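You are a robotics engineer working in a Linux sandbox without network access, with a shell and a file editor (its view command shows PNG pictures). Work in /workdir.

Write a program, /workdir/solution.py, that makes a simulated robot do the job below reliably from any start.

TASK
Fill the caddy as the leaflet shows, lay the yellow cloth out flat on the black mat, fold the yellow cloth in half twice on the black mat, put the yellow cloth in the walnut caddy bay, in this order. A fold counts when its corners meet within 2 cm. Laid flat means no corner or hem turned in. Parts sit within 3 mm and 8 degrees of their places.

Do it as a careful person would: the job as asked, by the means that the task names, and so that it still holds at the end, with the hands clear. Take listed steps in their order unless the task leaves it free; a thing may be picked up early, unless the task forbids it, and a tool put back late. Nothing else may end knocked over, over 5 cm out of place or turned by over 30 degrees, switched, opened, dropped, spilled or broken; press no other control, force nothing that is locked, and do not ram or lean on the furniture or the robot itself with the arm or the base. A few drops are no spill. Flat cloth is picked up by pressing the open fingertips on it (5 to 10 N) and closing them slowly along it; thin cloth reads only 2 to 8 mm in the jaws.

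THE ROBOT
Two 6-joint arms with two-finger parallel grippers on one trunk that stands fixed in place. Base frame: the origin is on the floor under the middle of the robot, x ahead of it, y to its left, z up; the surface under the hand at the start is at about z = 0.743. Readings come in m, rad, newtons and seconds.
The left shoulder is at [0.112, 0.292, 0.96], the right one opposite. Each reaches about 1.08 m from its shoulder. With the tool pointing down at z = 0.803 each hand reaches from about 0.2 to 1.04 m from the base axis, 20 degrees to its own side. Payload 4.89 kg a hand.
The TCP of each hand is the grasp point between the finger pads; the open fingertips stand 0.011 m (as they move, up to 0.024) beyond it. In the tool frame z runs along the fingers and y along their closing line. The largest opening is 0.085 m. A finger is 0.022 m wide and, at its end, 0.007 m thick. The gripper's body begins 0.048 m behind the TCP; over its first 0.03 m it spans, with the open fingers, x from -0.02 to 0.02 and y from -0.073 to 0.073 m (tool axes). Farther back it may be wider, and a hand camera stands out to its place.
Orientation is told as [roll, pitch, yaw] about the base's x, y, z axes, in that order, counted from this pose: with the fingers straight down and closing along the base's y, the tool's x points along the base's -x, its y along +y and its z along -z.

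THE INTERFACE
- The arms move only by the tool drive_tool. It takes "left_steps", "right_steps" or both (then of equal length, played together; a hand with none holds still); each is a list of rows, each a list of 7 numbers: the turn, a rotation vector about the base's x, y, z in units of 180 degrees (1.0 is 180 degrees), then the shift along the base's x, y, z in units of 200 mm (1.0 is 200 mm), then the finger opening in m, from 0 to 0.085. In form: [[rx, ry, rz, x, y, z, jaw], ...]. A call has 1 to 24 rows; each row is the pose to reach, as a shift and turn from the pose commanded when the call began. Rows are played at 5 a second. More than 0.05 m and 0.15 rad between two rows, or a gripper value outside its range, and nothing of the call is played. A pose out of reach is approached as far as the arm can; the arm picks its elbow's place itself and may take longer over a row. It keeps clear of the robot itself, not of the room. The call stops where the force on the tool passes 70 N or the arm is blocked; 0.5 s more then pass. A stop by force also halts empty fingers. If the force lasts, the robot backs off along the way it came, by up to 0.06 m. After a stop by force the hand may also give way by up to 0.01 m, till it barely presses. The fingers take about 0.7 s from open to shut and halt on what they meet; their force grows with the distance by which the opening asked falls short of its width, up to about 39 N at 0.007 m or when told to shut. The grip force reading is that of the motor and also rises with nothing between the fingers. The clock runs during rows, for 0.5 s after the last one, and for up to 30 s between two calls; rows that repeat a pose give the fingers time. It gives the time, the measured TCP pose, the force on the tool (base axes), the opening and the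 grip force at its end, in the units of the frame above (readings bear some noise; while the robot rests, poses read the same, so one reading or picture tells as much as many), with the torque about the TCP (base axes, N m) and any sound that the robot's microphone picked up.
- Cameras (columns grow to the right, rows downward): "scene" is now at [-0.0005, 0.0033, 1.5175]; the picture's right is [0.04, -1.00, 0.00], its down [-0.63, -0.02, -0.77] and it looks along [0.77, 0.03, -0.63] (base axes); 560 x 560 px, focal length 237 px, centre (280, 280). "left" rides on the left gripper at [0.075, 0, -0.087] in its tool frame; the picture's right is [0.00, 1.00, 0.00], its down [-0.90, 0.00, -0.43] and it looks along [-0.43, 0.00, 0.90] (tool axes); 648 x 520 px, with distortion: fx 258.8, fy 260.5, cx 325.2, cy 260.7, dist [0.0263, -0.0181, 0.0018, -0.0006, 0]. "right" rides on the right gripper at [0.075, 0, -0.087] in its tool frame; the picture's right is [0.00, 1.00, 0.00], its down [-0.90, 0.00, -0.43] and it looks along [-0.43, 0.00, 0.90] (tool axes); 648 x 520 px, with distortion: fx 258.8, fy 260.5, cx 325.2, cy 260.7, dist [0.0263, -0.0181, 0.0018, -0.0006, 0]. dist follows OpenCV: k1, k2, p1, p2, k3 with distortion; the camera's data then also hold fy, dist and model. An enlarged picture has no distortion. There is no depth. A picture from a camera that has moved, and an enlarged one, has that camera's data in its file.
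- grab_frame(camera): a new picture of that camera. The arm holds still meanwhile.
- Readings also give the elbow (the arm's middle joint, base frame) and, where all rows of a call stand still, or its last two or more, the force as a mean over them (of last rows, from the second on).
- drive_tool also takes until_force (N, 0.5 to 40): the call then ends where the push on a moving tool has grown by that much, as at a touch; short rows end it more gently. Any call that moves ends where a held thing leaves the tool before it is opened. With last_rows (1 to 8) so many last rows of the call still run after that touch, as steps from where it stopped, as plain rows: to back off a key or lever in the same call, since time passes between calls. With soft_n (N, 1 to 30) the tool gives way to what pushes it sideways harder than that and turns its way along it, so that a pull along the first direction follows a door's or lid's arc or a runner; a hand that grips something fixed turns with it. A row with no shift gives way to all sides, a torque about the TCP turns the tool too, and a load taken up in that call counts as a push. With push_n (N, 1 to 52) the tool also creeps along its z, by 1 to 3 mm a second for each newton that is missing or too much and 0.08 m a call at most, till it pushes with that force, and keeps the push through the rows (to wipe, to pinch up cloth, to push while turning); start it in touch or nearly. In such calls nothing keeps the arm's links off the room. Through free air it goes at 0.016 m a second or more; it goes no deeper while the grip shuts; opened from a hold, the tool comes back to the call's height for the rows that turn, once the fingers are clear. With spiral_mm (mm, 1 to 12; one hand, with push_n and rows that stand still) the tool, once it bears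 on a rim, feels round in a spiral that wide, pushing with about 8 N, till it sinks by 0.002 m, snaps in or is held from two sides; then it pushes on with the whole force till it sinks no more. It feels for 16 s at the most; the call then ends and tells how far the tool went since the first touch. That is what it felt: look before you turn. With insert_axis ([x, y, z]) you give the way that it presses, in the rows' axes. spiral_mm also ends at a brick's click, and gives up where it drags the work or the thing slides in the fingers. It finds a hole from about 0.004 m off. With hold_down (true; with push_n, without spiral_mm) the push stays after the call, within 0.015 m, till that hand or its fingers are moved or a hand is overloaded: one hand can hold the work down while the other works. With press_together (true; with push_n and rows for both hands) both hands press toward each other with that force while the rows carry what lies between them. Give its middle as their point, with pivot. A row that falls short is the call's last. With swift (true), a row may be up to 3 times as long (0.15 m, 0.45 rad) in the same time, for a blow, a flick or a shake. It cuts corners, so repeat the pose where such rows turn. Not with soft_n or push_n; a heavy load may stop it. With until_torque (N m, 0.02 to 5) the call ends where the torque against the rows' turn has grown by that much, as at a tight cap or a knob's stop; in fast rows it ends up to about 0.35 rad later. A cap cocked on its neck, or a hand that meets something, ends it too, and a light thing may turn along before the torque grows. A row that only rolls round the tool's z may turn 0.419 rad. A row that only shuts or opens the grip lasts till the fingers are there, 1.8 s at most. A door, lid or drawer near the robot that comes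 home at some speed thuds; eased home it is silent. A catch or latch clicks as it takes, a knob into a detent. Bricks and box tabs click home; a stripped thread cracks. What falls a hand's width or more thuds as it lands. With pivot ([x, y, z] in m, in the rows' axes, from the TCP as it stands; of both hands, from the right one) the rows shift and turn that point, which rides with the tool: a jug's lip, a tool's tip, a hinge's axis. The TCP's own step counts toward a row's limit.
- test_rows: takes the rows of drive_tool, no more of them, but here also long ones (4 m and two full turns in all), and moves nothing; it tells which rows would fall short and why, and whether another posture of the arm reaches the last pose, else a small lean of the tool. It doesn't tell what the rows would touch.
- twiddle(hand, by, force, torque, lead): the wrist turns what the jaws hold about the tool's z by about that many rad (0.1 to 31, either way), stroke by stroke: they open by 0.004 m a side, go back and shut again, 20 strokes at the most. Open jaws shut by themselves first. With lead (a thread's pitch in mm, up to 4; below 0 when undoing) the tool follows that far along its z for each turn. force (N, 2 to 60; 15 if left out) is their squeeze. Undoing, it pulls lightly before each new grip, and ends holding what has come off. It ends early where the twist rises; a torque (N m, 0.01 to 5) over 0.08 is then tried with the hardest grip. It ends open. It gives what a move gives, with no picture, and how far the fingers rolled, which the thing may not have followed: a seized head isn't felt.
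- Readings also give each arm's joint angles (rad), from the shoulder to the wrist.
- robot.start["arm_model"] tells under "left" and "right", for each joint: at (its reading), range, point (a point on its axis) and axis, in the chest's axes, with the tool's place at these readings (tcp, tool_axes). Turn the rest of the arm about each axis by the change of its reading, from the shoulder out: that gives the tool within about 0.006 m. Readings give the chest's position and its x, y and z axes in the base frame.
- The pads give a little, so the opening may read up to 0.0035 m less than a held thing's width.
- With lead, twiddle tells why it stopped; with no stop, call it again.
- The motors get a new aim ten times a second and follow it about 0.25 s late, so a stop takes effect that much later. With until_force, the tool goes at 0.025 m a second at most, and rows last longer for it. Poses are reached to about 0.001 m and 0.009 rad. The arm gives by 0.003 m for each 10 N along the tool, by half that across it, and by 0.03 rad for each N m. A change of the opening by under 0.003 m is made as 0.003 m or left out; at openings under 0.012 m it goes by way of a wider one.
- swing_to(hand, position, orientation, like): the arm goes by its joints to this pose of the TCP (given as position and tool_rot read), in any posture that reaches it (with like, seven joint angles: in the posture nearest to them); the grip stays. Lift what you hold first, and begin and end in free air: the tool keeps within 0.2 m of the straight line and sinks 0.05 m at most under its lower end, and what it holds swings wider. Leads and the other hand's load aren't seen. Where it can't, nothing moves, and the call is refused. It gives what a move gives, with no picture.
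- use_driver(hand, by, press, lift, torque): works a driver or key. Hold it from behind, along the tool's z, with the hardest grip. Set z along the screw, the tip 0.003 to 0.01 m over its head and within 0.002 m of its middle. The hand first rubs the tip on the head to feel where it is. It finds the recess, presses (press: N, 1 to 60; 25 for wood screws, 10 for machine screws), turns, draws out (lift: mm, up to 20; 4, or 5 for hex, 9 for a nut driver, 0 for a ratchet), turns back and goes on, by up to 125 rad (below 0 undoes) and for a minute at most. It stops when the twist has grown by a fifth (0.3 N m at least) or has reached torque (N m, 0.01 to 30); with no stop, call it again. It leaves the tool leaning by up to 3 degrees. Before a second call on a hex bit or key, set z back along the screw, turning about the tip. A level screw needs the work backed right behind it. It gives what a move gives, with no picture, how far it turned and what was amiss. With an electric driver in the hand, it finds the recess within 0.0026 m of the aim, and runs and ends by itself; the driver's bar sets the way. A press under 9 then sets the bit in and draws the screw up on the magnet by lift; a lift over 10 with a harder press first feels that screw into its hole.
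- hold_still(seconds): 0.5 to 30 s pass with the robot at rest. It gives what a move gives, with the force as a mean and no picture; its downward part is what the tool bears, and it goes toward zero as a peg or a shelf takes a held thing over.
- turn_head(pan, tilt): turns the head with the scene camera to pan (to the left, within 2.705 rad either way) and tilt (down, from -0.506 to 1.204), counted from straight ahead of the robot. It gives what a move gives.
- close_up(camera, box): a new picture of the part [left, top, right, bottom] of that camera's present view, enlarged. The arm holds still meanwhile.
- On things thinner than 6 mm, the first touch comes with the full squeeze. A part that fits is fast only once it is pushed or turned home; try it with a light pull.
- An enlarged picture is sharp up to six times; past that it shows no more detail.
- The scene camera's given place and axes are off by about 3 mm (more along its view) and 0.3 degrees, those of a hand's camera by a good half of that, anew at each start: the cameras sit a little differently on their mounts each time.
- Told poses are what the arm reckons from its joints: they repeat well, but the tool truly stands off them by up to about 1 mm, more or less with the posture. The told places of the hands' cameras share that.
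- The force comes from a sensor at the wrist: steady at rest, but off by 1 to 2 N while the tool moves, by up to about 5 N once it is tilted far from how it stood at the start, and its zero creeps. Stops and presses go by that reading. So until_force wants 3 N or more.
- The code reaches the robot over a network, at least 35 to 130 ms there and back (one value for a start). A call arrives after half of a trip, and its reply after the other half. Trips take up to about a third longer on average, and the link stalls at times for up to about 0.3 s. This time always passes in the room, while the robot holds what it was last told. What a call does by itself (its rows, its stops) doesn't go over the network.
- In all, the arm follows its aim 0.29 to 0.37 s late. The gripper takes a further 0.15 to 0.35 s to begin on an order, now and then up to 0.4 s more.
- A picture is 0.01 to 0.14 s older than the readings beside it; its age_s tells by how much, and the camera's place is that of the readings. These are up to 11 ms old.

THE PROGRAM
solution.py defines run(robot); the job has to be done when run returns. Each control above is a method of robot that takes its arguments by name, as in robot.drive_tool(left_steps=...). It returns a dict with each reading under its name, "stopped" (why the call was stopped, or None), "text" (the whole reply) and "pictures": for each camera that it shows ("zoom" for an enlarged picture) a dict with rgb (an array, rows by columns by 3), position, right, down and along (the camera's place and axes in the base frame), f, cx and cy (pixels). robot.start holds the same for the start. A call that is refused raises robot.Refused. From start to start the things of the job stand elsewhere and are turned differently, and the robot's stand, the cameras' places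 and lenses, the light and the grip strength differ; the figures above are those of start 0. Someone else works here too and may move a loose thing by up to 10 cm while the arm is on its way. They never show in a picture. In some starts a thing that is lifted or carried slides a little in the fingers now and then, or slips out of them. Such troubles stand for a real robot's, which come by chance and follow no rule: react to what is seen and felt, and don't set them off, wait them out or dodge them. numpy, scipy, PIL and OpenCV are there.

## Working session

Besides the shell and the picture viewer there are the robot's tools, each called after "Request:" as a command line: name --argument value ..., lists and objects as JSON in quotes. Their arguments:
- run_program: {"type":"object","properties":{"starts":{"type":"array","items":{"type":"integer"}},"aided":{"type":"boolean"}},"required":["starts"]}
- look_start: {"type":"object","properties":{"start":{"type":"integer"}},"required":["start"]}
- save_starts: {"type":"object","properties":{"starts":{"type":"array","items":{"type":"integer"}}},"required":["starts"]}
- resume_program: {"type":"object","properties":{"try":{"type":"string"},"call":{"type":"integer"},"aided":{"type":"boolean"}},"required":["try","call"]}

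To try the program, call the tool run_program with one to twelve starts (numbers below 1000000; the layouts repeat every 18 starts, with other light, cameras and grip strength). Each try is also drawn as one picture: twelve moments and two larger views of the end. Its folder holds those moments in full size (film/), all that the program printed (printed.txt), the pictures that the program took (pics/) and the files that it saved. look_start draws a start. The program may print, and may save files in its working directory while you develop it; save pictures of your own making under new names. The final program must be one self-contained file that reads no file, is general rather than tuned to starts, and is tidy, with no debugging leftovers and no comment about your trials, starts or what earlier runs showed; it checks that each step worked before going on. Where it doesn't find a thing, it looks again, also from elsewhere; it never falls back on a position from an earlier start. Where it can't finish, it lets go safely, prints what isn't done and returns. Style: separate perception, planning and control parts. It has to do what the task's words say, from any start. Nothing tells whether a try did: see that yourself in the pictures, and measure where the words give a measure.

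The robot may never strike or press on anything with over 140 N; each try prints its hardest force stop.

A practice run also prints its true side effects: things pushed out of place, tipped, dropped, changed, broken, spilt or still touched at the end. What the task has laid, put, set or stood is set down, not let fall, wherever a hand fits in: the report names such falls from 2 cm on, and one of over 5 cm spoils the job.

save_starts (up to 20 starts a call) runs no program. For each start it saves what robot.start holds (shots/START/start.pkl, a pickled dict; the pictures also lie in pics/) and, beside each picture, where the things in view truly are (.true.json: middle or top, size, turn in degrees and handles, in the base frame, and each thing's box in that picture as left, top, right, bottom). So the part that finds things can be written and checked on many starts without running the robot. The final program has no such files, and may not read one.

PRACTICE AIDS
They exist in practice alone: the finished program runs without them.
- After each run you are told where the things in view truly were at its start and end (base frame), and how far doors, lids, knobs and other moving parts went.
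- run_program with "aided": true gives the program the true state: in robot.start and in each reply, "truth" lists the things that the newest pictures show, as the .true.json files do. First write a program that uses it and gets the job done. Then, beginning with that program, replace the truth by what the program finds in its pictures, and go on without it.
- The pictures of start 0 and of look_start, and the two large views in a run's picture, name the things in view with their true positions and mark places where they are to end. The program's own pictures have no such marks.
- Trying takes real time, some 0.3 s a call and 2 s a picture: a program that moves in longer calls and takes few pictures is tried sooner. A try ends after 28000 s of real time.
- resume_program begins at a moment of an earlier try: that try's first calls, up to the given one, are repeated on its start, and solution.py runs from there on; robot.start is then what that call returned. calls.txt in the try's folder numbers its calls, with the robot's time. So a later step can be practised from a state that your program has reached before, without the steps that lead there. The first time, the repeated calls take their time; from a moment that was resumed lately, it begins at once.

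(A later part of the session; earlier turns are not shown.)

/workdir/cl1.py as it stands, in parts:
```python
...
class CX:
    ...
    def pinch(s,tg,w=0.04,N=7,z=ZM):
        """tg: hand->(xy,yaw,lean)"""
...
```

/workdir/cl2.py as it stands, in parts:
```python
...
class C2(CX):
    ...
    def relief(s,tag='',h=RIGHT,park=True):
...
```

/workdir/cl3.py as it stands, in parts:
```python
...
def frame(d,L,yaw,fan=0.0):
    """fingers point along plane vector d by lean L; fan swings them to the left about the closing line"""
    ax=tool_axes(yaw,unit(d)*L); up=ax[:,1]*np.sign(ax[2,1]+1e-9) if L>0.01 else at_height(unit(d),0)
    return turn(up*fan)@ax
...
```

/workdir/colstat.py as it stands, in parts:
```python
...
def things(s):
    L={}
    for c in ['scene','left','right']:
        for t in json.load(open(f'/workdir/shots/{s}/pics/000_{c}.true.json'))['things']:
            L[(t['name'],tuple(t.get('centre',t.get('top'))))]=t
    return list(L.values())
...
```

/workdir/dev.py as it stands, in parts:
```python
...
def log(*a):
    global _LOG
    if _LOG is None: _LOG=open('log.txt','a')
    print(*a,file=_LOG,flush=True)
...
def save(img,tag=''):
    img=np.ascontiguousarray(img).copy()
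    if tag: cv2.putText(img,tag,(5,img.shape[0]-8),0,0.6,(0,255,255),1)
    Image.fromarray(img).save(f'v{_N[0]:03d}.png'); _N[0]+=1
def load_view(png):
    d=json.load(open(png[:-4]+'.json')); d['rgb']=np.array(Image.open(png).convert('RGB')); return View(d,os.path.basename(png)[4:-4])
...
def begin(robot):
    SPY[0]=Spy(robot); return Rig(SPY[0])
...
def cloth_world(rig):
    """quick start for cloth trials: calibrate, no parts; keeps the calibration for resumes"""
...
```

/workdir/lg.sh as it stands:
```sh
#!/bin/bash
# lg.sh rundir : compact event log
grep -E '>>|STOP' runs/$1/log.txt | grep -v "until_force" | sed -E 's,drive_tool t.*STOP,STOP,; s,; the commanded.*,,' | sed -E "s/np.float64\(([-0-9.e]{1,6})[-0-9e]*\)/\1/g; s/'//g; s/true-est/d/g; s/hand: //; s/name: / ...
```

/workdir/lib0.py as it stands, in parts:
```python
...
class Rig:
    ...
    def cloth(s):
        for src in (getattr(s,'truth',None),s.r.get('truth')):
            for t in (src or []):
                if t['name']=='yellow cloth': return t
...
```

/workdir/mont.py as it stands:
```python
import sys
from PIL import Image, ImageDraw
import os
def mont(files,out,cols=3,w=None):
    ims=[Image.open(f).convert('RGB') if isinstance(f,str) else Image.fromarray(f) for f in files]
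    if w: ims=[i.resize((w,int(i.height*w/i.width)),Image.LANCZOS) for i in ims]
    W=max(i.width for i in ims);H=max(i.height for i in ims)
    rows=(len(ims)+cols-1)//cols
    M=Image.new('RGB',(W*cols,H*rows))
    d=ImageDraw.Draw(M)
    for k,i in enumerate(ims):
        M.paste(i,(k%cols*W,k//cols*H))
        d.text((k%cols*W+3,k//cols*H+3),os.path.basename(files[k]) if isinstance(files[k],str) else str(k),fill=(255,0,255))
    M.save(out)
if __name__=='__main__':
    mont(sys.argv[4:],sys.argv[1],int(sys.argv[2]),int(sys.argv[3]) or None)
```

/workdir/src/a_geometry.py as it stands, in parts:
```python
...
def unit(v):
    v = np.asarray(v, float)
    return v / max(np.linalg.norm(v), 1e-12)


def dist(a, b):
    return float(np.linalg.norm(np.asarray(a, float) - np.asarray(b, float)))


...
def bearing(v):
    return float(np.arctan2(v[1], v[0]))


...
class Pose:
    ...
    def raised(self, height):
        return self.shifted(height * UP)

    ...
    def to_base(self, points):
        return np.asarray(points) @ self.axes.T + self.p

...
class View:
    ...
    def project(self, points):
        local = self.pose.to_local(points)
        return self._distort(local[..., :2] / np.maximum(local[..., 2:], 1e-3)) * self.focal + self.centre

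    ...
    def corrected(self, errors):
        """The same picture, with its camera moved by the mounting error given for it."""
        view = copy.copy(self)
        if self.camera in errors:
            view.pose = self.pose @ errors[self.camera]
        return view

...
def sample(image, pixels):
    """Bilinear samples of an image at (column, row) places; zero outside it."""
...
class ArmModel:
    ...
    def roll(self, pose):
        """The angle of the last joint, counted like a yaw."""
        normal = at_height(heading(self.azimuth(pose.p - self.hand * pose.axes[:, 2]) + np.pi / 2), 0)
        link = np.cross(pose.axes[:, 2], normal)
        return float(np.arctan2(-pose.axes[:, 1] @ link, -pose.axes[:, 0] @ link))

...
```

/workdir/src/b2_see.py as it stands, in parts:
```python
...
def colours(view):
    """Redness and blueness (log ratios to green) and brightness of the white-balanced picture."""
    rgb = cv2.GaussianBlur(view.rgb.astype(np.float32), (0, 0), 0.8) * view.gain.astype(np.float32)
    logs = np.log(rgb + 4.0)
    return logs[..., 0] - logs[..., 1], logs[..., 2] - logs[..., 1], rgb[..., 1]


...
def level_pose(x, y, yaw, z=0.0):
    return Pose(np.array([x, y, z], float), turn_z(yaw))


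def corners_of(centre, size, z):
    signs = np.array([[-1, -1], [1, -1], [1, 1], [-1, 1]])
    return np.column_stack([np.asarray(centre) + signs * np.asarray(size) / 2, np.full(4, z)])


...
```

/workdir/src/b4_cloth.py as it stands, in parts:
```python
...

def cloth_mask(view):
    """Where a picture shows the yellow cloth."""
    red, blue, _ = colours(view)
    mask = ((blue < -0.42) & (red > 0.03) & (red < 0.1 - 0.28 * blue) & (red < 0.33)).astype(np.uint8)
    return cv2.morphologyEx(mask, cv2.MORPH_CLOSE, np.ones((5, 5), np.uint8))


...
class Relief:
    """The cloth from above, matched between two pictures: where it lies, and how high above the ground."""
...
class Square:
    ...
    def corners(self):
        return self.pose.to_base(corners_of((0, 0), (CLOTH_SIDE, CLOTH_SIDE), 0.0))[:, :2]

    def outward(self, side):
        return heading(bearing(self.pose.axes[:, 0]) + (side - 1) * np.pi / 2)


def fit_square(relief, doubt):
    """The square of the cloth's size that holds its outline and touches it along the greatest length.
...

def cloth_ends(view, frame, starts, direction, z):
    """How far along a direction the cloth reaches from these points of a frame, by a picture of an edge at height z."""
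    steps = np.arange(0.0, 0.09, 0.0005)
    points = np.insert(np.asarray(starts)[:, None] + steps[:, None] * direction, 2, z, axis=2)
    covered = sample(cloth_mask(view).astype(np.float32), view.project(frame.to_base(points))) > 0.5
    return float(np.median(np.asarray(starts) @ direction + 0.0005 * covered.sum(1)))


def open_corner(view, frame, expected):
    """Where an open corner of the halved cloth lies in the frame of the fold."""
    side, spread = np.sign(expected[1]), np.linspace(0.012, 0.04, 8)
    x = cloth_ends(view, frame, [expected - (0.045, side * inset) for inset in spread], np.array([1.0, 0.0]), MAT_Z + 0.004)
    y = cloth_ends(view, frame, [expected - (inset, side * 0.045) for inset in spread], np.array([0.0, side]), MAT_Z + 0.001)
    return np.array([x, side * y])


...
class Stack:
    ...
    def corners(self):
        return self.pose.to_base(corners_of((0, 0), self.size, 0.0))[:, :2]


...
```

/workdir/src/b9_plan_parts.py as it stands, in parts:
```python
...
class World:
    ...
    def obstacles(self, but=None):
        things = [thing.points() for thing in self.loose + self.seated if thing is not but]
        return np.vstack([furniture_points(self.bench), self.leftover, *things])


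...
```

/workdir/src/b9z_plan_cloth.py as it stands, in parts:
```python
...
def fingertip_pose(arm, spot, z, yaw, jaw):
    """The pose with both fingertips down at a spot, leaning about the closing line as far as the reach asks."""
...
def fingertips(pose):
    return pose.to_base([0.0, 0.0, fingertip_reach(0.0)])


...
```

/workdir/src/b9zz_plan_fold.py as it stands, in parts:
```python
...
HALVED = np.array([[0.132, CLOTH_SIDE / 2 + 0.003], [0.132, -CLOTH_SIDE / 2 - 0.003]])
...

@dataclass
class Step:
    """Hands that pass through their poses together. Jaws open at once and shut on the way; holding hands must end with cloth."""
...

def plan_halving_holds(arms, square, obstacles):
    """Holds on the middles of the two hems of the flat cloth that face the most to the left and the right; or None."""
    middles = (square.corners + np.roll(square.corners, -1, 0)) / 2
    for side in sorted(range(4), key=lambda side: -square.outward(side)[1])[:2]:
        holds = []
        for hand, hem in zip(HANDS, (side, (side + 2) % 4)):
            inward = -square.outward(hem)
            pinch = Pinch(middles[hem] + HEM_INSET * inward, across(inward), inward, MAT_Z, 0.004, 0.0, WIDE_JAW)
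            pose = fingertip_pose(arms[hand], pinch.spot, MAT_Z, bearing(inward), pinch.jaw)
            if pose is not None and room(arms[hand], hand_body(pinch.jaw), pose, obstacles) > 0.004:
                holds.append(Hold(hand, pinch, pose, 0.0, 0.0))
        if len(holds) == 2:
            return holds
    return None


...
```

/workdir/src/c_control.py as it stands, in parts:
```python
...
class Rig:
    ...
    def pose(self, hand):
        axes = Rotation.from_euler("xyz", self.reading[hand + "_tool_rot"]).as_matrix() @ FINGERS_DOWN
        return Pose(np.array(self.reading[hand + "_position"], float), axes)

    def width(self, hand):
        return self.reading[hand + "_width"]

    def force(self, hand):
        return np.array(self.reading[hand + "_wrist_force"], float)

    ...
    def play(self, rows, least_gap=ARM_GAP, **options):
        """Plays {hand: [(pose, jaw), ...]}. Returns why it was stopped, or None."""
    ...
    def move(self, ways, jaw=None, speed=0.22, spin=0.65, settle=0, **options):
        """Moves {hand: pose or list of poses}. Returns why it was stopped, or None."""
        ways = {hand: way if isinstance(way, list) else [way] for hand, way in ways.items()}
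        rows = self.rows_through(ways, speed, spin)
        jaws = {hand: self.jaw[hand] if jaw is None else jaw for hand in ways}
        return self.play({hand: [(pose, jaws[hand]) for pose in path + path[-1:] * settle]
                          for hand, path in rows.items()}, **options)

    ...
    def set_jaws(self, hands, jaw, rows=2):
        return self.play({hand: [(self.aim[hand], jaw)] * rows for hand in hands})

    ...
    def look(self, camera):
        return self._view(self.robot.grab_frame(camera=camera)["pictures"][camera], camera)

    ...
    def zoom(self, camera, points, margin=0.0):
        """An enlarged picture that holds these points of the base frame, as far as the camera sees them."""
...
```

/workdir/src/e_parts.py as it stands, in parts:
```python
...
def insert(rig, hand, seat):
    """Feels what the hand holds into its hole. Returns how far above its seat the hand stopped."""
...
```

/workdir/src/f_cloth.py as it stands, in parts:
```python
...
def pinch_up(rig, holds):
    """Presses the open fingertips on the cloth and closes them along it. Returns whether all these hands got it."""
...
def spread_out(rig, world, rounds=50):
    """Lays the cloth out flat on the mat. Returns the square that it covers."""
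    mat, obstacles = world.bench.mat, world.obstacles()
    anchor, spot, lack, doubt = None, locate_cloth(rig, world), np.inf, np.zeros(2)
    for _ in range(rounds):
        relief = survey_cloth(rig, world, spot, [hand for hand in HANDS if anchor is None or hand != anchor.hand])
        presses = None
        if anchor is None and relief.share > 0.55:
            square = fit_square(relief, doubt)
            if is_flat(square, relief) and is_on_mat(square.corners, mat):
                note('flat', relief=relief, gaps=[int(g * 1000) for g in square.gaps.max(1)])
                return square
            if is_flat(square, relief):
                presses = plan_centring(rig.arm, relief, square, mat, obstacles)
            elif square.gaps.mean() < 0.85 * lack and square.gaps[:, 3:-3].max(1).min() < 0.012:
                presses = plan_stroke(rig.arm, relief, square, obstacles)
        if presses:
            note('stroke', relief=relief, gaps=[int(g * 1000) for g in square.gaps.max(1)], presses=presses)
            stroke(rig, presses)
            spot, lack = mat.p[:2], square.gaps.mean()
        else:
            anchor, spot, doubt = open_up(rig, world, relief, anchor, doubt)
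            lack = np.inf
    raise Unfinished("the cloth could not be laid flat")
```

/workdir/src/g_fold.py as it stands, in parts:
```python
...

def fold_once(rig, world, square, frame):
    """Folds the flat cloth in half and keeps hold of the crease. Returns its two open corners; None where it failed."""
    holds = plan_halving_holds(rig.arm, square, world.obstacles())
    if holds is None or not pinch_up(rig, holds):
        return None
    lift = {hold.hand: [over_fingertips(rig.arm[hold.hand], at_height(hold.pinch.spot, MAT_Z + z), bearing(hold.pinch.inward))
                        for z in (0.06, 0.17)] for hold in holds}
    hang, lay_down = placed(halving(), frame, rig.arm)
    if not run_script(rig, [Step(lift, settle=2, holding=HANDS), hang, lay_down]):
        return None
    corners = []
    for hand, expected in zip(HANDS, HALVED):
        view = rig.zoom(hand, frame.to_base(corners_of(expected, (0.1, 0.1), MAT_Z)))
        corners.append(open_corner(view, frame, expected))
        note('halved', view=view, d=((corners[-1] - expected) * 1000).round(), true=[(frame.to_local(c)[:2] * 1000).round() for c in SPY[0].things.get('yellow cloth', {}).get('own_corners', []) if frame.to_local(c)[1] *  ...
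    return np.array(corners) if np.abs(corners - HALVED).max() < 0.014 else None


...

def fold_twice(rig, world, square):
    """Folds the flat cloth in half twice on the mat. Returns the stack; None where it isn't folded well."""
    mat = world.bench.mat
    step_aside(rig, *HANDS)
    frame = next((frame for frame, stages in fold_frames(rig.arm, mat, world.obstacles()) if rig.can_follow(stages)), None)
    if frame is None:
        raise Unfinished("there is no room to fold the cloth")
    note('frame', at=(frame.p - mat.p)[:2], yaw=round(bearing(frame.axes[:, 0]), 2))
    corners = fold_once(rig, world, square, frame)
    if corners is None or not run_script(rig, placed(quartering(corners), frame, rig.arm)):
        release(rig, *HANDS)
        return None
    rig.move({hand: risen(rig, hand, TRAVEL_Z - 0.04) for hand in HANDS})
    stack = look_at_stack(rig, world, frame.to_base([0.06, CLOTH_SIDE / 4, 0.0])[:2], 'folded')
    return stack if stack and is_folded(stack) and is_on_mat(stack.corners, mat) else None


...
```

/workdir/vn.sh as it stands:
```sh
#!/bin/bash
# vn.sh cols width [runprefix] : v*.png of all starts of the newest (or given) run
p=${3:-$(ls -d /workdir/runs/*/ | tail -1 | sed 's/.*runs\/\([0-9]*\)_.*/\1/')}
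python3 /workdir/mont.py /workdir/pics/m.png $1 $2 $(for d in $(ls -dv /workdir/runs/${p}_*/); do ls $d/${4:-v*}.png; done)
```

```bash
cd /workdir; ls runs/053_start0/pics | tail -12; python3 - <<'E'
import sys; sys.path.insert(0,'/workdir')
from dev import *
b,err,gains=pickle.load(open('pics/cal_0.pkl','rb'))
import glob
fs=sorted(glob.glob('runs/053_start0/pics/*zoom*.png'))
for f,cam in zip(fs[-6:-4],('left','right')):
    v=load_view(f); v.camera=cam; v.gain=gains[cam]; red,blue,l=colours(v)
    m=l>np.percentile(l,50)+0.6
    print(f,v.size,[np.percentile(a[m],(1,10,50,90,99)).round(2) for a in (red,blue)], cloth_mask(v)[m].mean())
E
sed -n 7,28p src/b2_see.py
```

```text
208_zoom.json
208_zoom.png
209_zoom.json
209_zoom.png
233_zoom.json
233_zoom.png
235_zoom.json
235_zoom.png
244_zoom.json
244_zoom.png
246_zoom.json
246_zoom.png
runs/053_start0/pics/208_zoom.png [648 520] [array([-0.29, -0.23, -0.18,  0.14,  0.16]), array([-0.65, -0.54,  0.01,  0.01,  0.02])] 0.2595330785623296
runs/053_start0/pics/209_zoom.png [648 520] [array([-0.22, -0.15,  0.  ,  0.13,  0.17]), array([-0.57, -0.48, -0.05,  0.01,  0.02])] 0.2687730843260677
def ramp(value, low, high):
    return np.clip((value - low) / (high - low), 0.0, 1.0)


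def colours(view):
    """Redness and blueness (log ratios to green) and brightness of the white-balanced picture."""
    rgb = cv2.GaussianBlur(view.rgb.astype(np.float32), (0, 0), 0.8) * view.gain.astype(np.float32)
    logs = np.log(rgb + 4.0)
    return logs[..., 0] - logs[..., 1], logs[..., 2] - logs[..., 1], rgb[..., 1]


def table_colour(view):
    """How far each pixel looks like the table's teal top, from 0 to 1."""
    red, blue, _ = colours(view)
    return ramp(-red, 0.05, 0.13) * ramp(blue, -0.2, -0.1) * ramp(-blue, -0.3, -0.18)


def grey_gain(rgb):
    """The gains that make the middle one of these colours grey."""
    logs = np.log(rgb.reshape(-1, 3).astype(float) + 2.0)
    return np.exp(-np.median(logs - logs[:, 1:2], axis=0))
```

```bash
cd /workdir; python3 - <<'E'
p='/workdir/src/b4_cloth.py'; s=open(p).read()
s=s.replace('''def cloth_mask(view):
    """Where a picture shows the yellow cloth."""
    red, blue, _ = colours(view)
    mask = ((blue < -0.42) &''','''def cloth_mask(view, palest=-0.42):
    """Where a picture shows the yellow cloth."""
    red, blue, _ = colours(view)
    mask = ((blue < palest) &''')
a=s.index('def cloth_ends'); b=s.index('@dataclass\nclass Stack')
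s=s[:a]+'''def corner_near(view, frame, expected, heights=(0.001, 0.001)):
    """The cloth's corner near a point of a frame, from its two edges, which run along the axes this high over the mat."""
    mask, signs, corner = cloth_mask(view, palest=-0.25).astype(np.float32), np.sign(expected), []
    for axis, height in enumerate(heights):
        depths, insets = np.meshgrid(np.arange(-0.04, 0.04, 0.00025), np.linspace(0.01, 0.04, 9))
        points = expected + signs * np.dstack([depths, -insets])[..., ::1 - 2 * axis]
        covered = sample(mask, view.project(frame.to_base(np.insert(points, 2, MAT_Z + height, axis=2))))
        corner.append(expected[axis] + signs[axis] * (np.median(covered.sum(1)) * 0.00025 - 0.04))
    return np.array(corner)


def flat_corners(relief, square):
    """The exact corners of the flat cloth, counterclockwise."""
    local = [np.mean([corner_near(view, square.pose, expected) for view in relief.views], axis=0)
             for expected in corners_of((0, 0), (CLOTH_SIDE, CLOTH_SIDE), 0.0)[:, :2]]
    return square.pose.to_base(np.insert(local, 2, 0.0, axis=1))[:, :2]


'''+s[b:]
open(p,'w').write(s)
p='/workdir/src/g_fold.py'; s=open(p).read()
s=s.replace("open_corner(view, frame, expected)","corner_near(view, frame, expected, heights=(0.004, 0.001))")
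s=s.replace("def fold_once(rig, world, square, frame):","def fold_once(rig, world, flat, frame):").replace("plan_halving_holds(rig.arm, square,","plan_halving_holds(rig.arm, flat,")
s=s.replace("def fold_twice(rig, world, square):\n    \"\"\"Folds the flat cloth in half twice on the mat.","def fold_twice(rig, world, flat):\n    \"\"\"Folds the cloth with these flat corners in half twice on the mat.").replace("fold_once(rig, world, square, frame)","fold_once(rig, world, flat, frame)")
open(p,'w').write(s)
p='/workdir/src/b9zz_plan_fold.py'; s=open(p).read()
s=s.replace('''def plan_halving_holds(arms, square, obstacles):''','''def plan_halving_holds(arms, corners, obstacles):''')
s=s.replace('''    middles = (square.corners + np.roll(square.corners, -1, 0)) / 2
    for side in sorted(range(4), key=lambda side: -square.outward(side)[1])[:2]:''','''    middles = (corners + np.roll(corners, -1, 0)) / 2
    for side in np.argsort(-middles[:, 1])[:2]:''').replace("inward = -square.outward(hem)","inward = unit(corners.mean(0) - middles[hem])")
open(p,'w').write(s)
p='/workdir/src/f_cloth.py'; s=open(p).read()
s=s.replace("Returns the square that it covers.","Returns its corners.").replace("                return square\n","                return flat_corners(relief, square)\n")
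open(p,'w').write(s)
E
cat > t_fc.py <<'E'
from dev import *
for f in sorted(glob.glob('runs/05[13]*/n*_flat.pkl'))+sys.argv[1:]:
    views,c,h,b,cl=pickle.load(open(f,'rb')); r=Relief(views,b,c,h); s=fit_square(r,np.zeros(2)); F=flat_corners(r,s); T=np.array(cl['own_corners'])[:,:2]
    T=np.array([T[np.argmin(np.linalg.norm(T-q,axis=1))] for q in F])
    print(f,((F-T)*1000).round(1).tolist(),'mean',((F-T).mean(0)*1000).round(1),'old',((s.corners-T).mean(0)*1000).round(1))
E
python3 t_fc.py; python3 - <<'E'
import sys; sys.path.insert(0,'/workdir')
from dev import *
b,err,gains=pickle.load(open('pics/cal_0.pkl','rb'))
for f,cam,ex in zip(('208','209'),HANDS,HALVED):
    v=load_view(f'runs/053_start0/pics/{f}_zoom.png'); v.camera=cam; v=v.corrected(err); v.gain=gains[cam]
    print(corner_near(v,b.mat@level_pose(-0.12,0.025,0),ex,(0.004,0.001)),corner_near(v,b.mat@level_pose(-0.12,0.025,0),ex))
E
```

```text
runs/051_start0/n010_flat.pkl [[-1.0, -3.6], [3.5, -4.3], [5.6, 1.6], [0.2, 0.3]] mean [ 2.1 -1.5] old [ 2.1 -1.3]
runs/051_start4/n012_flat.pkl [[-2.7, -1.9], [3.4, -3.3], [0.7, 1.7], [-2.6, 1.4]] mean [-0.3 -0.5] old [-0.8 -0.7]
runs/053_start0/n000_flat.pkl [[-0.6, -3.2], [3.7, -3.9], [5.9, 1.7], [0.7, 0.5]] mean [ 2.4 -1.3] old [ 3.  -1.8]
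[0.1459 0.1492] [0.1535 0.1492]
[ 0.1455 -0.1465] [ 0.1528 -0.1465]
```

```bash
cd /workdir; echo 0 > cnt; cat > solution.py <<'E'
import sys; sys.path.insert(0,'/workdir')
from dev import *
T=[(0,.052),(.003,.052),(-.003,.052),(-.006,.052),(.003,.058),(.003,.047),(-.003,.058),(-.003,.047)]
def run(robot):
    k=int(open('/workdir/cnt').read()); open('/workdir/cnt','w').write(str(k+1)); off,jaw=T[k]
    g=begin(robot); w=cloth_world(g)
    def C():
        c=np.array(SPY[0].things['yellow cloth']['own_corners'])[:,:2]; return c[np.argsort([bearing(q-c.mean(0)) for q in c])]
    c=C(); holds=plan_halving_holds(g.arm,c+(off,0),w.obstacles())
    for h in holds:
        h.pinch.jaw=jaw; h.pose=fingertip_pose(g.arm[h.hand],h.pinch.spot,MAT_Z,bearing(h.pinch.inward),jaw)
    pinch_up(g,holds); g.look('scene'); d=C()
    n=unit(c[1]-c[0]); t={h:fingertips(g.pose(h))[:2] for h in HANDS}
    r=f"{off} {jaw} apex R {((d[0]+d[1])/2-t[RIGHT])@n*-1000:.1f} L {((d[2]+d[3])/2-t[LEFT])@n*-1000:.1f} len {dist(d[0],d[1]):.3f} {dist(d[2],d[3]):.3f} w {[g.width(h) for h in HANDS]}"
    open('/workdir/res.txt','a').write(r+'\n')
E
rm -f res.txt
```

```text
(no output)
```

Request:
resume_program --try "051_start0" --call 150 --aided true

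```text
start 0: the program ran to its end; ended at 369 s after 9 calls; force stops 0; side effects: ck cloth is still touched; picture: runs/054_start0/film.png
truly, at the start (base frame, m): table oil bottle middle [0.774, 0.377, 0.784], turned -178.0 degrees; wood soap bottle middle [0.806, 0.225, 0.78], turned -103.0 degrees; touch up pen middle [0.813, 0.435, 0.792], turned -90.0 degrees; cork block middle [0.894, 0.285, 0.763], turned 140.0 degrees; wax tin middle [0.736, 0.256, 0.758], turned 47.0 degrees; wax applicator middle [0.879, 0.463, 0.765], turned 92.0 degrees; filler stick middle [0.839, 0.501, 0.766], turned -176.0 degrees; filler stick middle [0.669, 0.337, 0.766], turned -126.0 degrees; filler stick middle [0.958, 0.379, 0.766], turned -73.0 degrees; yellow cloth middle [0.576, 0.372, 0.762], its own corners [[0.529, 0.411, 0.741], [0.563, 0.317, 0.741], [0.535, 0.358, 0.789], [0.609, 0.491, 0.741]], 20% lying open; black mat top [0.662, 0.015, 0.743], turned -90.0 degrees; walnut caddy bay top [0.601, -0.305, 0.746], turned -90.0 degrees; pen holder middle [0.747, 0.435, 0.752], turned -90.0 degrees; walnut caddy middle [0.657, -0.305, 0.757], turned -90.0 degrees
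truly, at the end (base frame, m): table oil bottle middle [0.774, 0.377, 0.784], turned -178.0 degrees; wood soap bottle middle [0.806, 0.225, 0.78], turned -103.0 degrees; cork block middle [0.894, 0.285, 0.763], turned 140.0 degrees; wax tin middle [0.736, 0.256, 0.758], turned 47.0 degrees; filler stick middle [0.669, 0.337, 0.766], turned -126.0 degrees; yellow cloth middle [0.676, 0.02, 0.751], its own corners [[0.563, -0.137, 0.744], [0.804, -0.12, 0.744], [0.788, 0.176, 0.75], [0.561, 0.161, 0.744]], 82% lying open; black mat top [0.662, 0.015, 0.743], turned -90.0 degrees; walnut caddy bay top [0.601, -0.305, 0.746], turned -90.0 degrees; walnut caddy middle [0.657, -0.305, 0.757], turned -90.0 degrees; pen holder middle [0.747, 0.435, 0.752], turned -90.0 degrees; leaflet middle [1.008, -0.028, 0.873], turned -91.0 degrees
```

Request:
resume_program --try "051_start0" --call 150 --aided true

```text
start 0: the program ran to its end; ended at 360 s after 9 calls; force stops 0; side effects: ck cloth is still touched; picture: runs/055_start0/film.png
truly, at the start (base frame, m): table oil bottle middle [0.774, 0.377, 0.784], turned -178.0 degrees; wood soap bottle middle [0.806, 0.225, 0.78], turned -103.0 degrees; touch up pen middle [0.813, 0.435, 0.792], turned -90.0 degrees; cork block middle [0.894, 0.285, 0.763], turned 140.0 degrees; wax tin middle [0.736, 0.256, 0.758], turned 47.0 degrees; wax applicator middle [0.879, 0.463, 0.765], turned 92.0 degrees; filler stick middle [0.839, 0.501, 0.766], turned -176.0 degrees; filler stick middle [0.669, 0.337, 0.766], turned -126.0 degrees; filler stick middle [0.958, 0.379, 0.766], turned -73.0 degrees; yellow cloth middle [0.576, 0.372, 0.762], its own corners [[0.529, 0.411, 0.741], [0.563, 0.317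, 0.741], [0.535, 0.358, 0.789], [0.609, 0.491, 0.741]], 20% lying open; black mat top [0.662, 0.015, 0.743], turned -90.0 degrees; walnut caddy bay top [0.601, -0.305, 0.746], turned -90.0 degrees; pen holder middle [0.747, 0.435, 0.752], turned -90.0 degrees; walnut caddy middle [0.657, -0.305, 0.757], turned -90.0 degrees
truly, at the end (base frame, m): table oil bottle middle [0.774, 0.377, 0.784], turned -178.0 degrees; wood soap bottle middle [0.806, 0.225, 0.78], turned -103.0 degrees; cork block middle [0.894, 0.285, 0.763], turned 140.0 degrees; wax tin middle [0.736, 0.256, 0.758], turned 47.0 degrees; filler stick middle [0.669, 0.337, 0.766], turned -126.0 degrees; yellow cloth middle [0.663, 0.019, 0.75], its own corners [[0.542, -0.136, 0.744], [0.792, -0.123, 0.744], [0.778, 0.172, 0.75], [0.53, 0.162, 0.744]], 85% lying open; black mat top [0.662, 0.015, 0.743], turned -90.0 degrees; walnut caddy bay top [0.601, -0.305, 0.746], turned -90.0 degrees; walnut caddy middle [0.657, -0.305, 0.757], turned -90.0 degrees; pen holder middle [0.747, 0.435, 0.752], turned -90.0 degrees; leaflet middle [1.008, -0.028, 0.873], turned -91.0 degrees
```

Request:
resume_program --try "051_start0" --call 150 --aided true

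```text
start 0: the program ran to its end; ended at 360 s after 9 calls; force stops 0; side effects: ck cloth is still touched; picture: runs/056_start0/film.png
truly, at the start (base frame, m): table oil bottle middle [0.774, 0.377, 0.784], turned -178.0 degrees; wood soap bottle middle [0.806, 0.225, 0.78], turned -103.0 degrees; touch up pen middle [0.813, 0.435, 0.792], turned -90.0 degrees; cork block middle [0.894, 0.285, 0.763], turned 140.0 degrees; wax tin middle [0.736, 0.256, 0.758], turned 47.0 degrees; wax applicator middle [0.879, 0.463, 0.765], turned 92.0 degrees; filler stick middle [0.839, 0.501, 0.766], turned -176.0 degrees; filler stick middle [0.669, 0.337, 0.766], turned -126.0 degrees; filler stick middle [0.958, 0.379, 0.766], turned -73.0 degrees; yellow cloth middle [0.576, 0.372, 0.762], its own corners [[0.529, 0.411, 0.741], [0.563, 0.317, 0.741], [0.535, 0.358, 0.789], [0.609, 0.491, 0.741]], 20% lying open; black mat top [0.662, 0.015, 0.743], turned -90.0 degrees; walnut caddy bay top [0.601, -0.305, 0.746], turned -90.0 degrees; pen holder middle [0.747, 0.435, 0.752], turned -90.0 degrees; walnut caddy middle [0.657, -0.305, 0.757], turned -90.0 degrees
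truly, at the end (base frame, m): table oil bottle middle [0.774, 0.377, 0.784], turned -178.0 degrees; wood soap bottle middle [0.806, 0.225, 0.78], turned -103.0 degrees; cork block middle [0.894, 0.285, 0.763], turned 140.0 degrees; wax tin middle [0.736, 0.256, 0.758], turned 47.0 degrees; filler stick middle [0.669, 0.337, 0.766], turned -126.0 degrees; yellow cloth middle [0.679, 0.021, 0.75], its own corners [[0.559, -0.134, 0.745], [0.814, -0.121, 0.744], [0.795, 0.175, 0.75], [0.547, 0.163, 0.744]], 87% lying open; black mat top [0.662, 0.015, 0.743], turned -90.0 degrees; walnut caddy bay top [0.601, -0.305, 0.746], turned -90.0 degrees; walnut caddy middle [0.657, -0.305, 0.757], turned -90.0 degrees; pen holder middle [0.747, 0.435, 0.752], turned -90.0 degrees; leaflet middle [1.008, -0.028, 0.873], turned -91.0 degrees
```

Request:
resume_program --try "051_start0" --call 150 --aided true

```text
start 0: the program ran to its end; ended at 365 s after 9 calls; force stops 0; side effects: ck cloth is still touched; picture: runs/057_start0/film.png
truly, at the start (base frame, m): table oil bottle middle [0.774, 0.377, 0.784], turned -178.0 degrees; wood soap bottle middle [0.806, 0.225, 0.78], turned -103.0 degrees; touch up pen middle [0.813, 0.435, 0.792], turned -90.0 degrees; cork block middle [0.894, 0.285, 0.763], turned 140.0 degrees; wax tin middle [0.736, 0.256, 0.758], turned 47.0 degrees; wax applicator middle [0.879, 0.463, 0.765], turned 92.0 degrees; filler stick middle [0.839, 0.501, 0.766], turned -176.0 degrees; filler stick middle [0.669, 0.337, 0.766], turned -126.0 degrees; filler stick middle [0.958, 0.379, 0.766], turned -73.0 degrees; yellow cloth middle [0.576, 0.372, 0.762], its own corners [[0.529, 0.411, 0.741], [0.563,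 0.317, 0.741], [0.535, 0.358, 0.789], [0.609, 0.491, 0.741]], 20% lying open; black mat top [0.662, 0.015, 0.743], turned -90.0 degrees; walnut caddy bay top [0.601, -0.305, 0.746], turned -90.0 degrees; pen holder middle [0.747, 0.435, 0.752], turned -90.0 degrees; walnut caddy middle [0.657, -0.305, 0.757], turned -90.0 degrees
truly, at the end (base frame, m): table oil bottle middle [0.774, 0.377, 0.784], turned -178.0 degrees; wood soap bottle middle [0.806, 0.225, 0.78], turned -103.0 degrees; cork block middle [0.894, 0.285, 0.763], turned 140.0 degrees; wax tin middle [0.736, 0.256, 0.758], turned 47.0 degrees; filler stick middle [0.669, 0.337, 0.766], turned -126.0 degrees; yellow cloth middle [0.677, 0.02, 0.749], its own corners [[0.555, -0.134, 0.744], [0.812, -0.124, 0.744], [0.798, 0.172, 0.75], [0.544, 0.164, 0.744]], 88% lying open; black mat top [0.662, 0.015, 0.743], turned -90.0 degrees; walnut caddy bay top [0.601, -0.305, 0.746], turned -90.0 degrees; walnut caddy middle [0.657, -0.305, 0.757], turned -90.0 degrees; pen holder middle [0.747, 0.435, 0.752], turned -90.0 degrees; leaflet middle [1.008, -0.028, 0.873], turned -91.0 degrees
```

```bash
cd /workdir; cat res.txt
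```

```text
0 0.052 apex R -8.1 L -10.3 len 0.242 0.227 w [0.0019, 0.0019]
0.003 0.052 apex R 11.9 L 13.4 len 0.250 0.248 w [0.0019, 0.0019]
-0.003 0.052 apex R -14.0 L -10.0 len 0.255 0.248 w [0.0019, 0.0019]
-0.006 0.052 apex R -13.6 L -12.8 len 0.257 0.254 w [0.0019, 0.0019]
```

```bash
cd /workdir; cat > solution.py <<'E'
import sys; sys.path.insert(0,'/workdir')
from dev import *
def run(robot):
    off,jaw=0.002,0.052
    g=begin(robot); w=cloth_world(g)
    def C():
        c=np.array(SPY[0].things['yellow cloth']['own_corners'])[:,:2]; return c[np.argsort([bearing(q-c.mean(0)) for q in c])]
    c=C(); holds=plan_halving_holds(g.arm,c+(off,0),w.obstacles()); n=unit(c[1]-c[0])
    g.jaw.update({h:jaw for h in HANDS})
    g.move({h.hand:[h.pose.raised(0.12),h.pose.raised(0.02)] for h in holds}); g.move({h.hand:h.pose.raised(0.008) for h in holds},speed=0.06)
    def rep(tag):
        v=g.zoom(RIGHT,fingertips(g.pose(RIGHT))+0.045*np.array([[1,0,0],[-1,0,0]])); save(cv2.resize(v.rgb,(420,340),interpolation=cv2.INTER_AREA),tag)
        d=C(); log('>>',tag,((d-c)@n*1000).round(),[g.width(h) for h in HANDS],[g.force(h) for h in HANDS],[round(g.pose(h).p[2],4) for h in HANDS])
    j0=jaw
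    for j in (0.052,0.044,0.036,0.026,0.016,0.0):
        g.play({h:[(g.aim[h],x) for x in ((j,)*5 if j==j0 else (*np.linspace(j0,j,3)[1:],j,j))] for h in HANDS},push_n=7); j0=j; rep(str(j))
    g.move({h:g.aim[h].raised(0.03) for h in HANDS},speed=0.1); rep('lift')
    g.move({h:g.aim[h].raised(-0.027) for h in HANDS},speed=0.1); g.set_jaws(HANDS,0.052,3); g.move({h:g.aim[h].raised(0.02) for h in HANDS},speed=0.1); rep('open')
E
```

```text
(no output)
```

Request:
resume_program --try "051_start0" --call 150 --aided true

```text
start 0: the program ran to its end; ended at 373 s after 24 calls; force stops 0; side effects: ck cloth is still touched; picture: runs/058_start0/film.png
truly, at the start (base frame, m): table oil bottle middle [0.774, 0.377, 0.784], turned -178.0 degrees; wood soap bottle middle [0.806, 0.225, 0.78], turned -103.0 degrees; touch up pen middle [0.813, 0.435, 0.792], turned -90.0 degrees; cork block middle [0.894, 0.285, 0.763], turned 140.0 degrees; wax tin middle [0.736, 0.256, 0.758], turned 47.0 degrees; wax applicator middle [0.879, 0.463, 0.765], turned 92.0 degrees; filler stick middle [0.839, 0.501, 0.766], turned -176.0 degrees; filler stick middle [0.669, 0.337, 0.766], turned -126.0 degrees; filler stick middle [0.958, 0.379, 0.766], turned -73.0 degrees; yellow cloth middle [0.576, 0.372, 0.762], its own corners [[0.529, 0.411, 0.741], [0.563, 0.317, 0.741], [0.535, 0.358, 0.789], [0.609, 0.491, 0.741]], 20% lying open; black mat top [0.662, 0.015, 0.743], turned -90.0 degrees; walnut caddy bay top [0.601, -0.305, 0.746], turned -90.0 degrees; pen holder middle [0.747, 0.435, 0.752], turned -90.0 degrees; walnut caddy middle [0.657, -0.305, 0.757], turned -90.0 degrees
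truly, at the end (base frame, m): table oil bottle middle [0.774, 0.377, 0.784], turned -178.0 degrees; wood soap bottle middle [0.806, 0.225, 0.78], turned -103.0 degrees; cork block middle [0.894, 0.285, 0.763], turned 140.0 degrees; wax tin middle [0.736, 0.256, 0.758], turned 47.0 degrees; filler stick middle [0.669, 0.337, 0.766], turned -126.0 degrees; yellow cloth middle [0.674, 0.019, 0.747], its own corners [[0.569, -0.142, 0.744], [0.806, -0.12, 0.744], [0.791, 0.174, 0.751], [0.535, 0.155, 0.744]], 86% lying open; black mat top [0.662, 0.015, 0.743], turned -90.0 degrees; walnut caddy bay top [0.601, -0.305, 0.746], turned -90.0 degrees; walnut caddy middle [0.657, -0.305, 0.757], turned -90.0 degrees; pen holder middle [0.747, 0.435, 0.752], turned -90.0 degrees; leaflet middle [1.008, -0.028, 0.873], turned -91.0 degrees
```

```bash
cd /workdir; ./lg.sh 058_start0 220; ./vn.sh 4 380
```

```text
0.052 [0. 0. 0. 0.] [0.0524, 0.0528] [array([-1.2, 0.7, 8.7]), array([-0.2, -0.8, 7.8])] [0.7644, 0.7654]
0.044 [ 3. -3. -3. 3.] [0.0437, 0.0437] [array([-1.4, 0.7, 7.1]), array([-1. , -0.8, 6.9])] [0.7659, 0.7669]
0.036 [ 7. -6. -7. 7.] [0.035, 0.0353] [array([-1.1, 0.7, 6.9]), array([-1.7, -1.1, 8. ])] [0.767, 0.7679]
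0.026 [ 13. -11. -13. 11.] [0.0255, 0.0243] [array([-1. , 0.7, 7.3]), array([-1.1, 1.1, 6.1])] [0.7678, 0.7688]
0.016 [ 18. -11. -19. 15.] [0.0152, 0.0141] [array([-0.3, 1. , 7.3]), array([ 0.5, -0.6, 6.3])] [0.7682, 0.7692]
0.0 [ 24. -11. -19. 17.] [0.0019, 0.0019] [array([-0.4, 0.8, 6.7]), array([1.4, 1.3, 7.1])] [0.768, 0.769]
lift [ 35. -18. -20. 20.] [0.0019, 0.0019] [array([ 0.3, -0.5, -0.2]), array([ 0.3, 0.6, -0.5])] [0.7949, 0.795]
open [ 41. -18. -20. 18.] [0.0524, 0.0528] [array([ 0.5, -0.1, 0.1]), array([ 0. , 0.4, -0.6])] [0.7885, 0.7883]
```

View /workdir/pics/m.png

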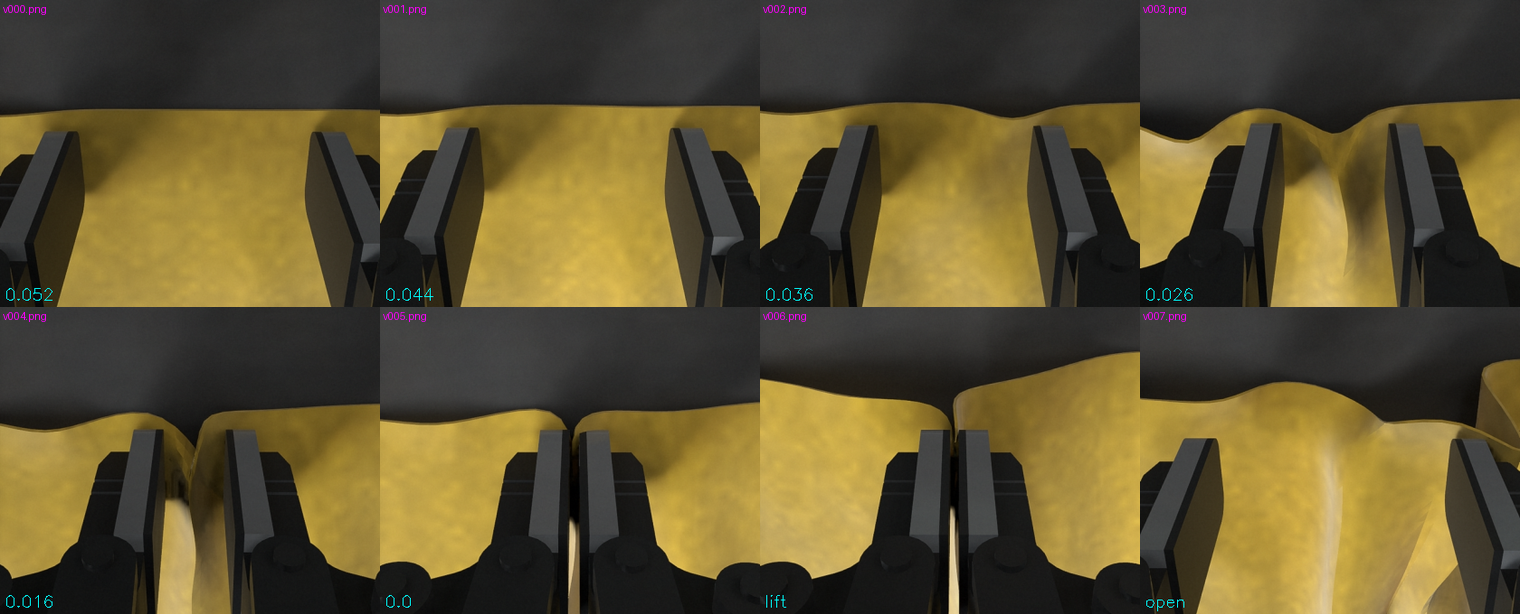

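```bash
cd /workdir; echo 0 > cnt; cat > solution.py <<'E'
import sys; sys.path.insert(0,'/workdir')
from dev import *
T=[(.003,.039),(-.003,.039),(0,.039)]
def run(robot):
    k=int(open('/workdir/cnt').read()); open('/workdir/cnt','w').write(str(k+1)); off,jaw=T[k]
    g=begin(robot); w=cloth_world(g)
    def C():
        c=np.array(SPY[0].things['yellow cloth']['own_corners'])[:,:2]; return c[np.argsort([bearing(q-c.mean(0)) for q in c])]
    c=C(); holds=plan_halving_holds(g.arm,c+(off,0),w.obstacles())
    for h in holds:
        h.pinch.jaw=jaw; h.pose=fingertip_pose(g.arm[h.hand],h.pinch.spot,MAT_Z,bearing(h.pinch.inward),jaw)
    pinch_up(g,holds); g.look('scene'); d=C()
    n=unit(c[1]-c[0]); t={h:fingertips(g.pose(h))[:2] for h in HANDS}
    r=f"{off} {jaw} apex R {((d[0]+d[1])/2-t[RIGHT])@n*-1000:.1f} L {((d[2]+d[3])/2-t[LEFT])@n*-1000:.1f} len {dist(d[0],d[1]):.3f} {dist(d[2],d[3]):.3f} w {[g.width(h) for h in HANDS]}"
    open('/workdir/res.txt','a').write(r+'\n')
E
```

```text
(no output)
```

Request:
resume_program --try "051_start0" --call 150 --aided true

```text
start 0: the program ran to its end; ended at 361 s after 9 calls; force stops 0; side effects: ck cloth is still touched; picture: runs/059_start0/film.png
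truly, at the start (base frame, m): table oil bottle middle [0.774, 0.377, 0.784], turned -178.0 degrees; wood soap bottle middle [0.806, 0.225, 0.78], turned -103.0 degrees; touch up pen middle [0.813, 0.435, 0.792], turned -90.0 degrees; cork block middle [0.894, 0.285, 0.763], turned 140.0 degrees; wax tin middle [0.736, 0.256, 0.758], turned 47.0 degrees; wax applicator middle [0.879, 0.463, 0.765], turned 92.0 degrees; filler stick middle [0.839, 0.501, 0.766], turned -176.0 degrees; filler stick middle [0.669, 0.337, 0.766], turned -126.0 degrees; filler stick middle [0.958, 0.379, 0.766], turned -73.0 degrees; yellow cloth middle [0.576, 0.372, 0.762], its own corners [[0.529, 0.411, 0.741], [0.563, 0.317, 0.741], [0.535, 0.358, 0.789], [0.609, 0.491, 0.741]], 20% lying open; black mat top [0.662, 0.015, 0.743], turned -90.0 degrees; walnut caddy bay top [0.601, -0.305, 0.746], turned -90.0 degrees; pen holder middle [0.747, 0.435, 0.752], turned -90.0 degrees; walnut caddy middle [0.657, -0.305, 0.757], turned -90.0 degrees
truly, at the end (base frame, m): table oil bottle middle [0.774, 0.377, 0.784], turned -178.0 degrees; wood soap bottle middle [0.806, 0.225, 0.78], turned -103.0 degrees; cork block middle [0.894, 0.285, 0.763], turned 140.0 degrees; wax tin middle [0.736, 0.256, 0.758], turned 47.0 degrees; filler stick middle [0.669, 0.337, 0.766], turned -126.0 degrees; yellow cloth middle [0.673, 0.021, 0.751], its own corners [[0.551, -0.133, 0.744], [0.808, -0.121, 0.744], [0.792, 0.174, 0.75], [0.542, 0.164, 0.744]], 88% lying open; black mat top [0.662, 0.015, 0.743], turned -90.0 degrees; walnut caddy bay top [0.601, -0.305, 0.746], turned -90.0 degrees; walnut caddy middle [0.657, -0.305, 0.757], turned -90.0 degrees; pen holder middle [0.747, 0.435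, 0.752], turned -90.0 degrees; leaflet middle [1.008, -0.028, 0.873], turned -91.0 degrees
```

Request:
resume_program --try "051_start0" --call 150 --aided true

```text
start 0: the program ran to its end; ended at 365 s after 9 calls; force stops 0; side effects: ck cloth is still touched; picture: runs/060_start0/film.png
truly, at the start (base frame, m): table oil bottle middle [0.774, 0.377, 0.784], turned -178.0 degrees; wood soap bottle middle [0.806, 0.225, 0.78], turned -103.0 degrees; touch up pen middle [0.813, 0.435, 0.792], turned -90.0 degrees; cork block middle [0.894, 0.285, 0.763], turned 140.0 degrees; wax tin middle [0.736, 0.256, 0.758], turned 47.0 degrees; wax applicator middle [0.879, 0.463, 0.765], turned 92.0 degrees; filler stick middle [0.839, 0.501, 0.766], turned -176.0 degrees; filler stick middle [0.669, 0.337, 0.766], turned -126.0 degrees; filler stick middle [0.958, 0.379, 0.766], turned -73.0 degrees; yellow cloth middle [0.576, 0.372, 0.762], its own corners [[0.529, 0.411, 0.741], [0.563, 0.317, 0.741], [0.535, 0.358, 0.789], [0.609, 0.491, 0.741]], 20% lying open; black mat top [0.662, 0.015, 0.743], turned -90.0 degrees; walnut caddy bay top [0.601, -0.305, 0.746], turned -90.0 degrees; pen holder middle [0.747, 0.435, 0.752], turned -90.0 degrees; walnut caddy middle [0.657, -0.305, 0.757], turned -90.0 degrees
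truly, at the end (base frame, m): table oil bottle middle [0.774, 0.377, 0.784], turned -178.0 degrees; wood soap bottle middle [0.806, 0.225, 0.78], turned -103.0 degrees; cork block middle [0.894, 0.285, 0.763], turned 140.0 degrees; wax tin middle [0.736, 0.256, 0.758], turned 47.0 degrees; filler stick middle [0.669, 0.337, 0.766], turned -126.0 degrees; yellow cloth middle [0.667, 0.022, 0.75], its own corners [[0.544, -0.135, 0.744], [0.8, -0.118, 0.744], [0.786, 0.178, 0.75], [0.534, 0.163, 0.744]], 87% lying open; black mat top [0.662, 0.015, 0.743], turned -90.0 degrees; walnut caddy bay top [0.601, -0.305, 0.746], turned -90.0 degrees; walnut caddy middle [0.657, -0.305, 0.757], turned -90.0 degrees; pen holder middle [0.747, 0.435, 0.752], turned -90.0 degrees; leaflet middle [1.008, -0.028, 0.873], turned -91.0 degrees
```

```bash
cd /workdir; tail -2 res.txt
```

```text
0.003 0.039 apex R -0.7 L 0.1 len 0.257 0.250 w [0.0019, 0.0015]
-0.003 0.039 apex R 0.2 L 1.0 len 0.257 0.252 w [0.0015, 0.0015]
```

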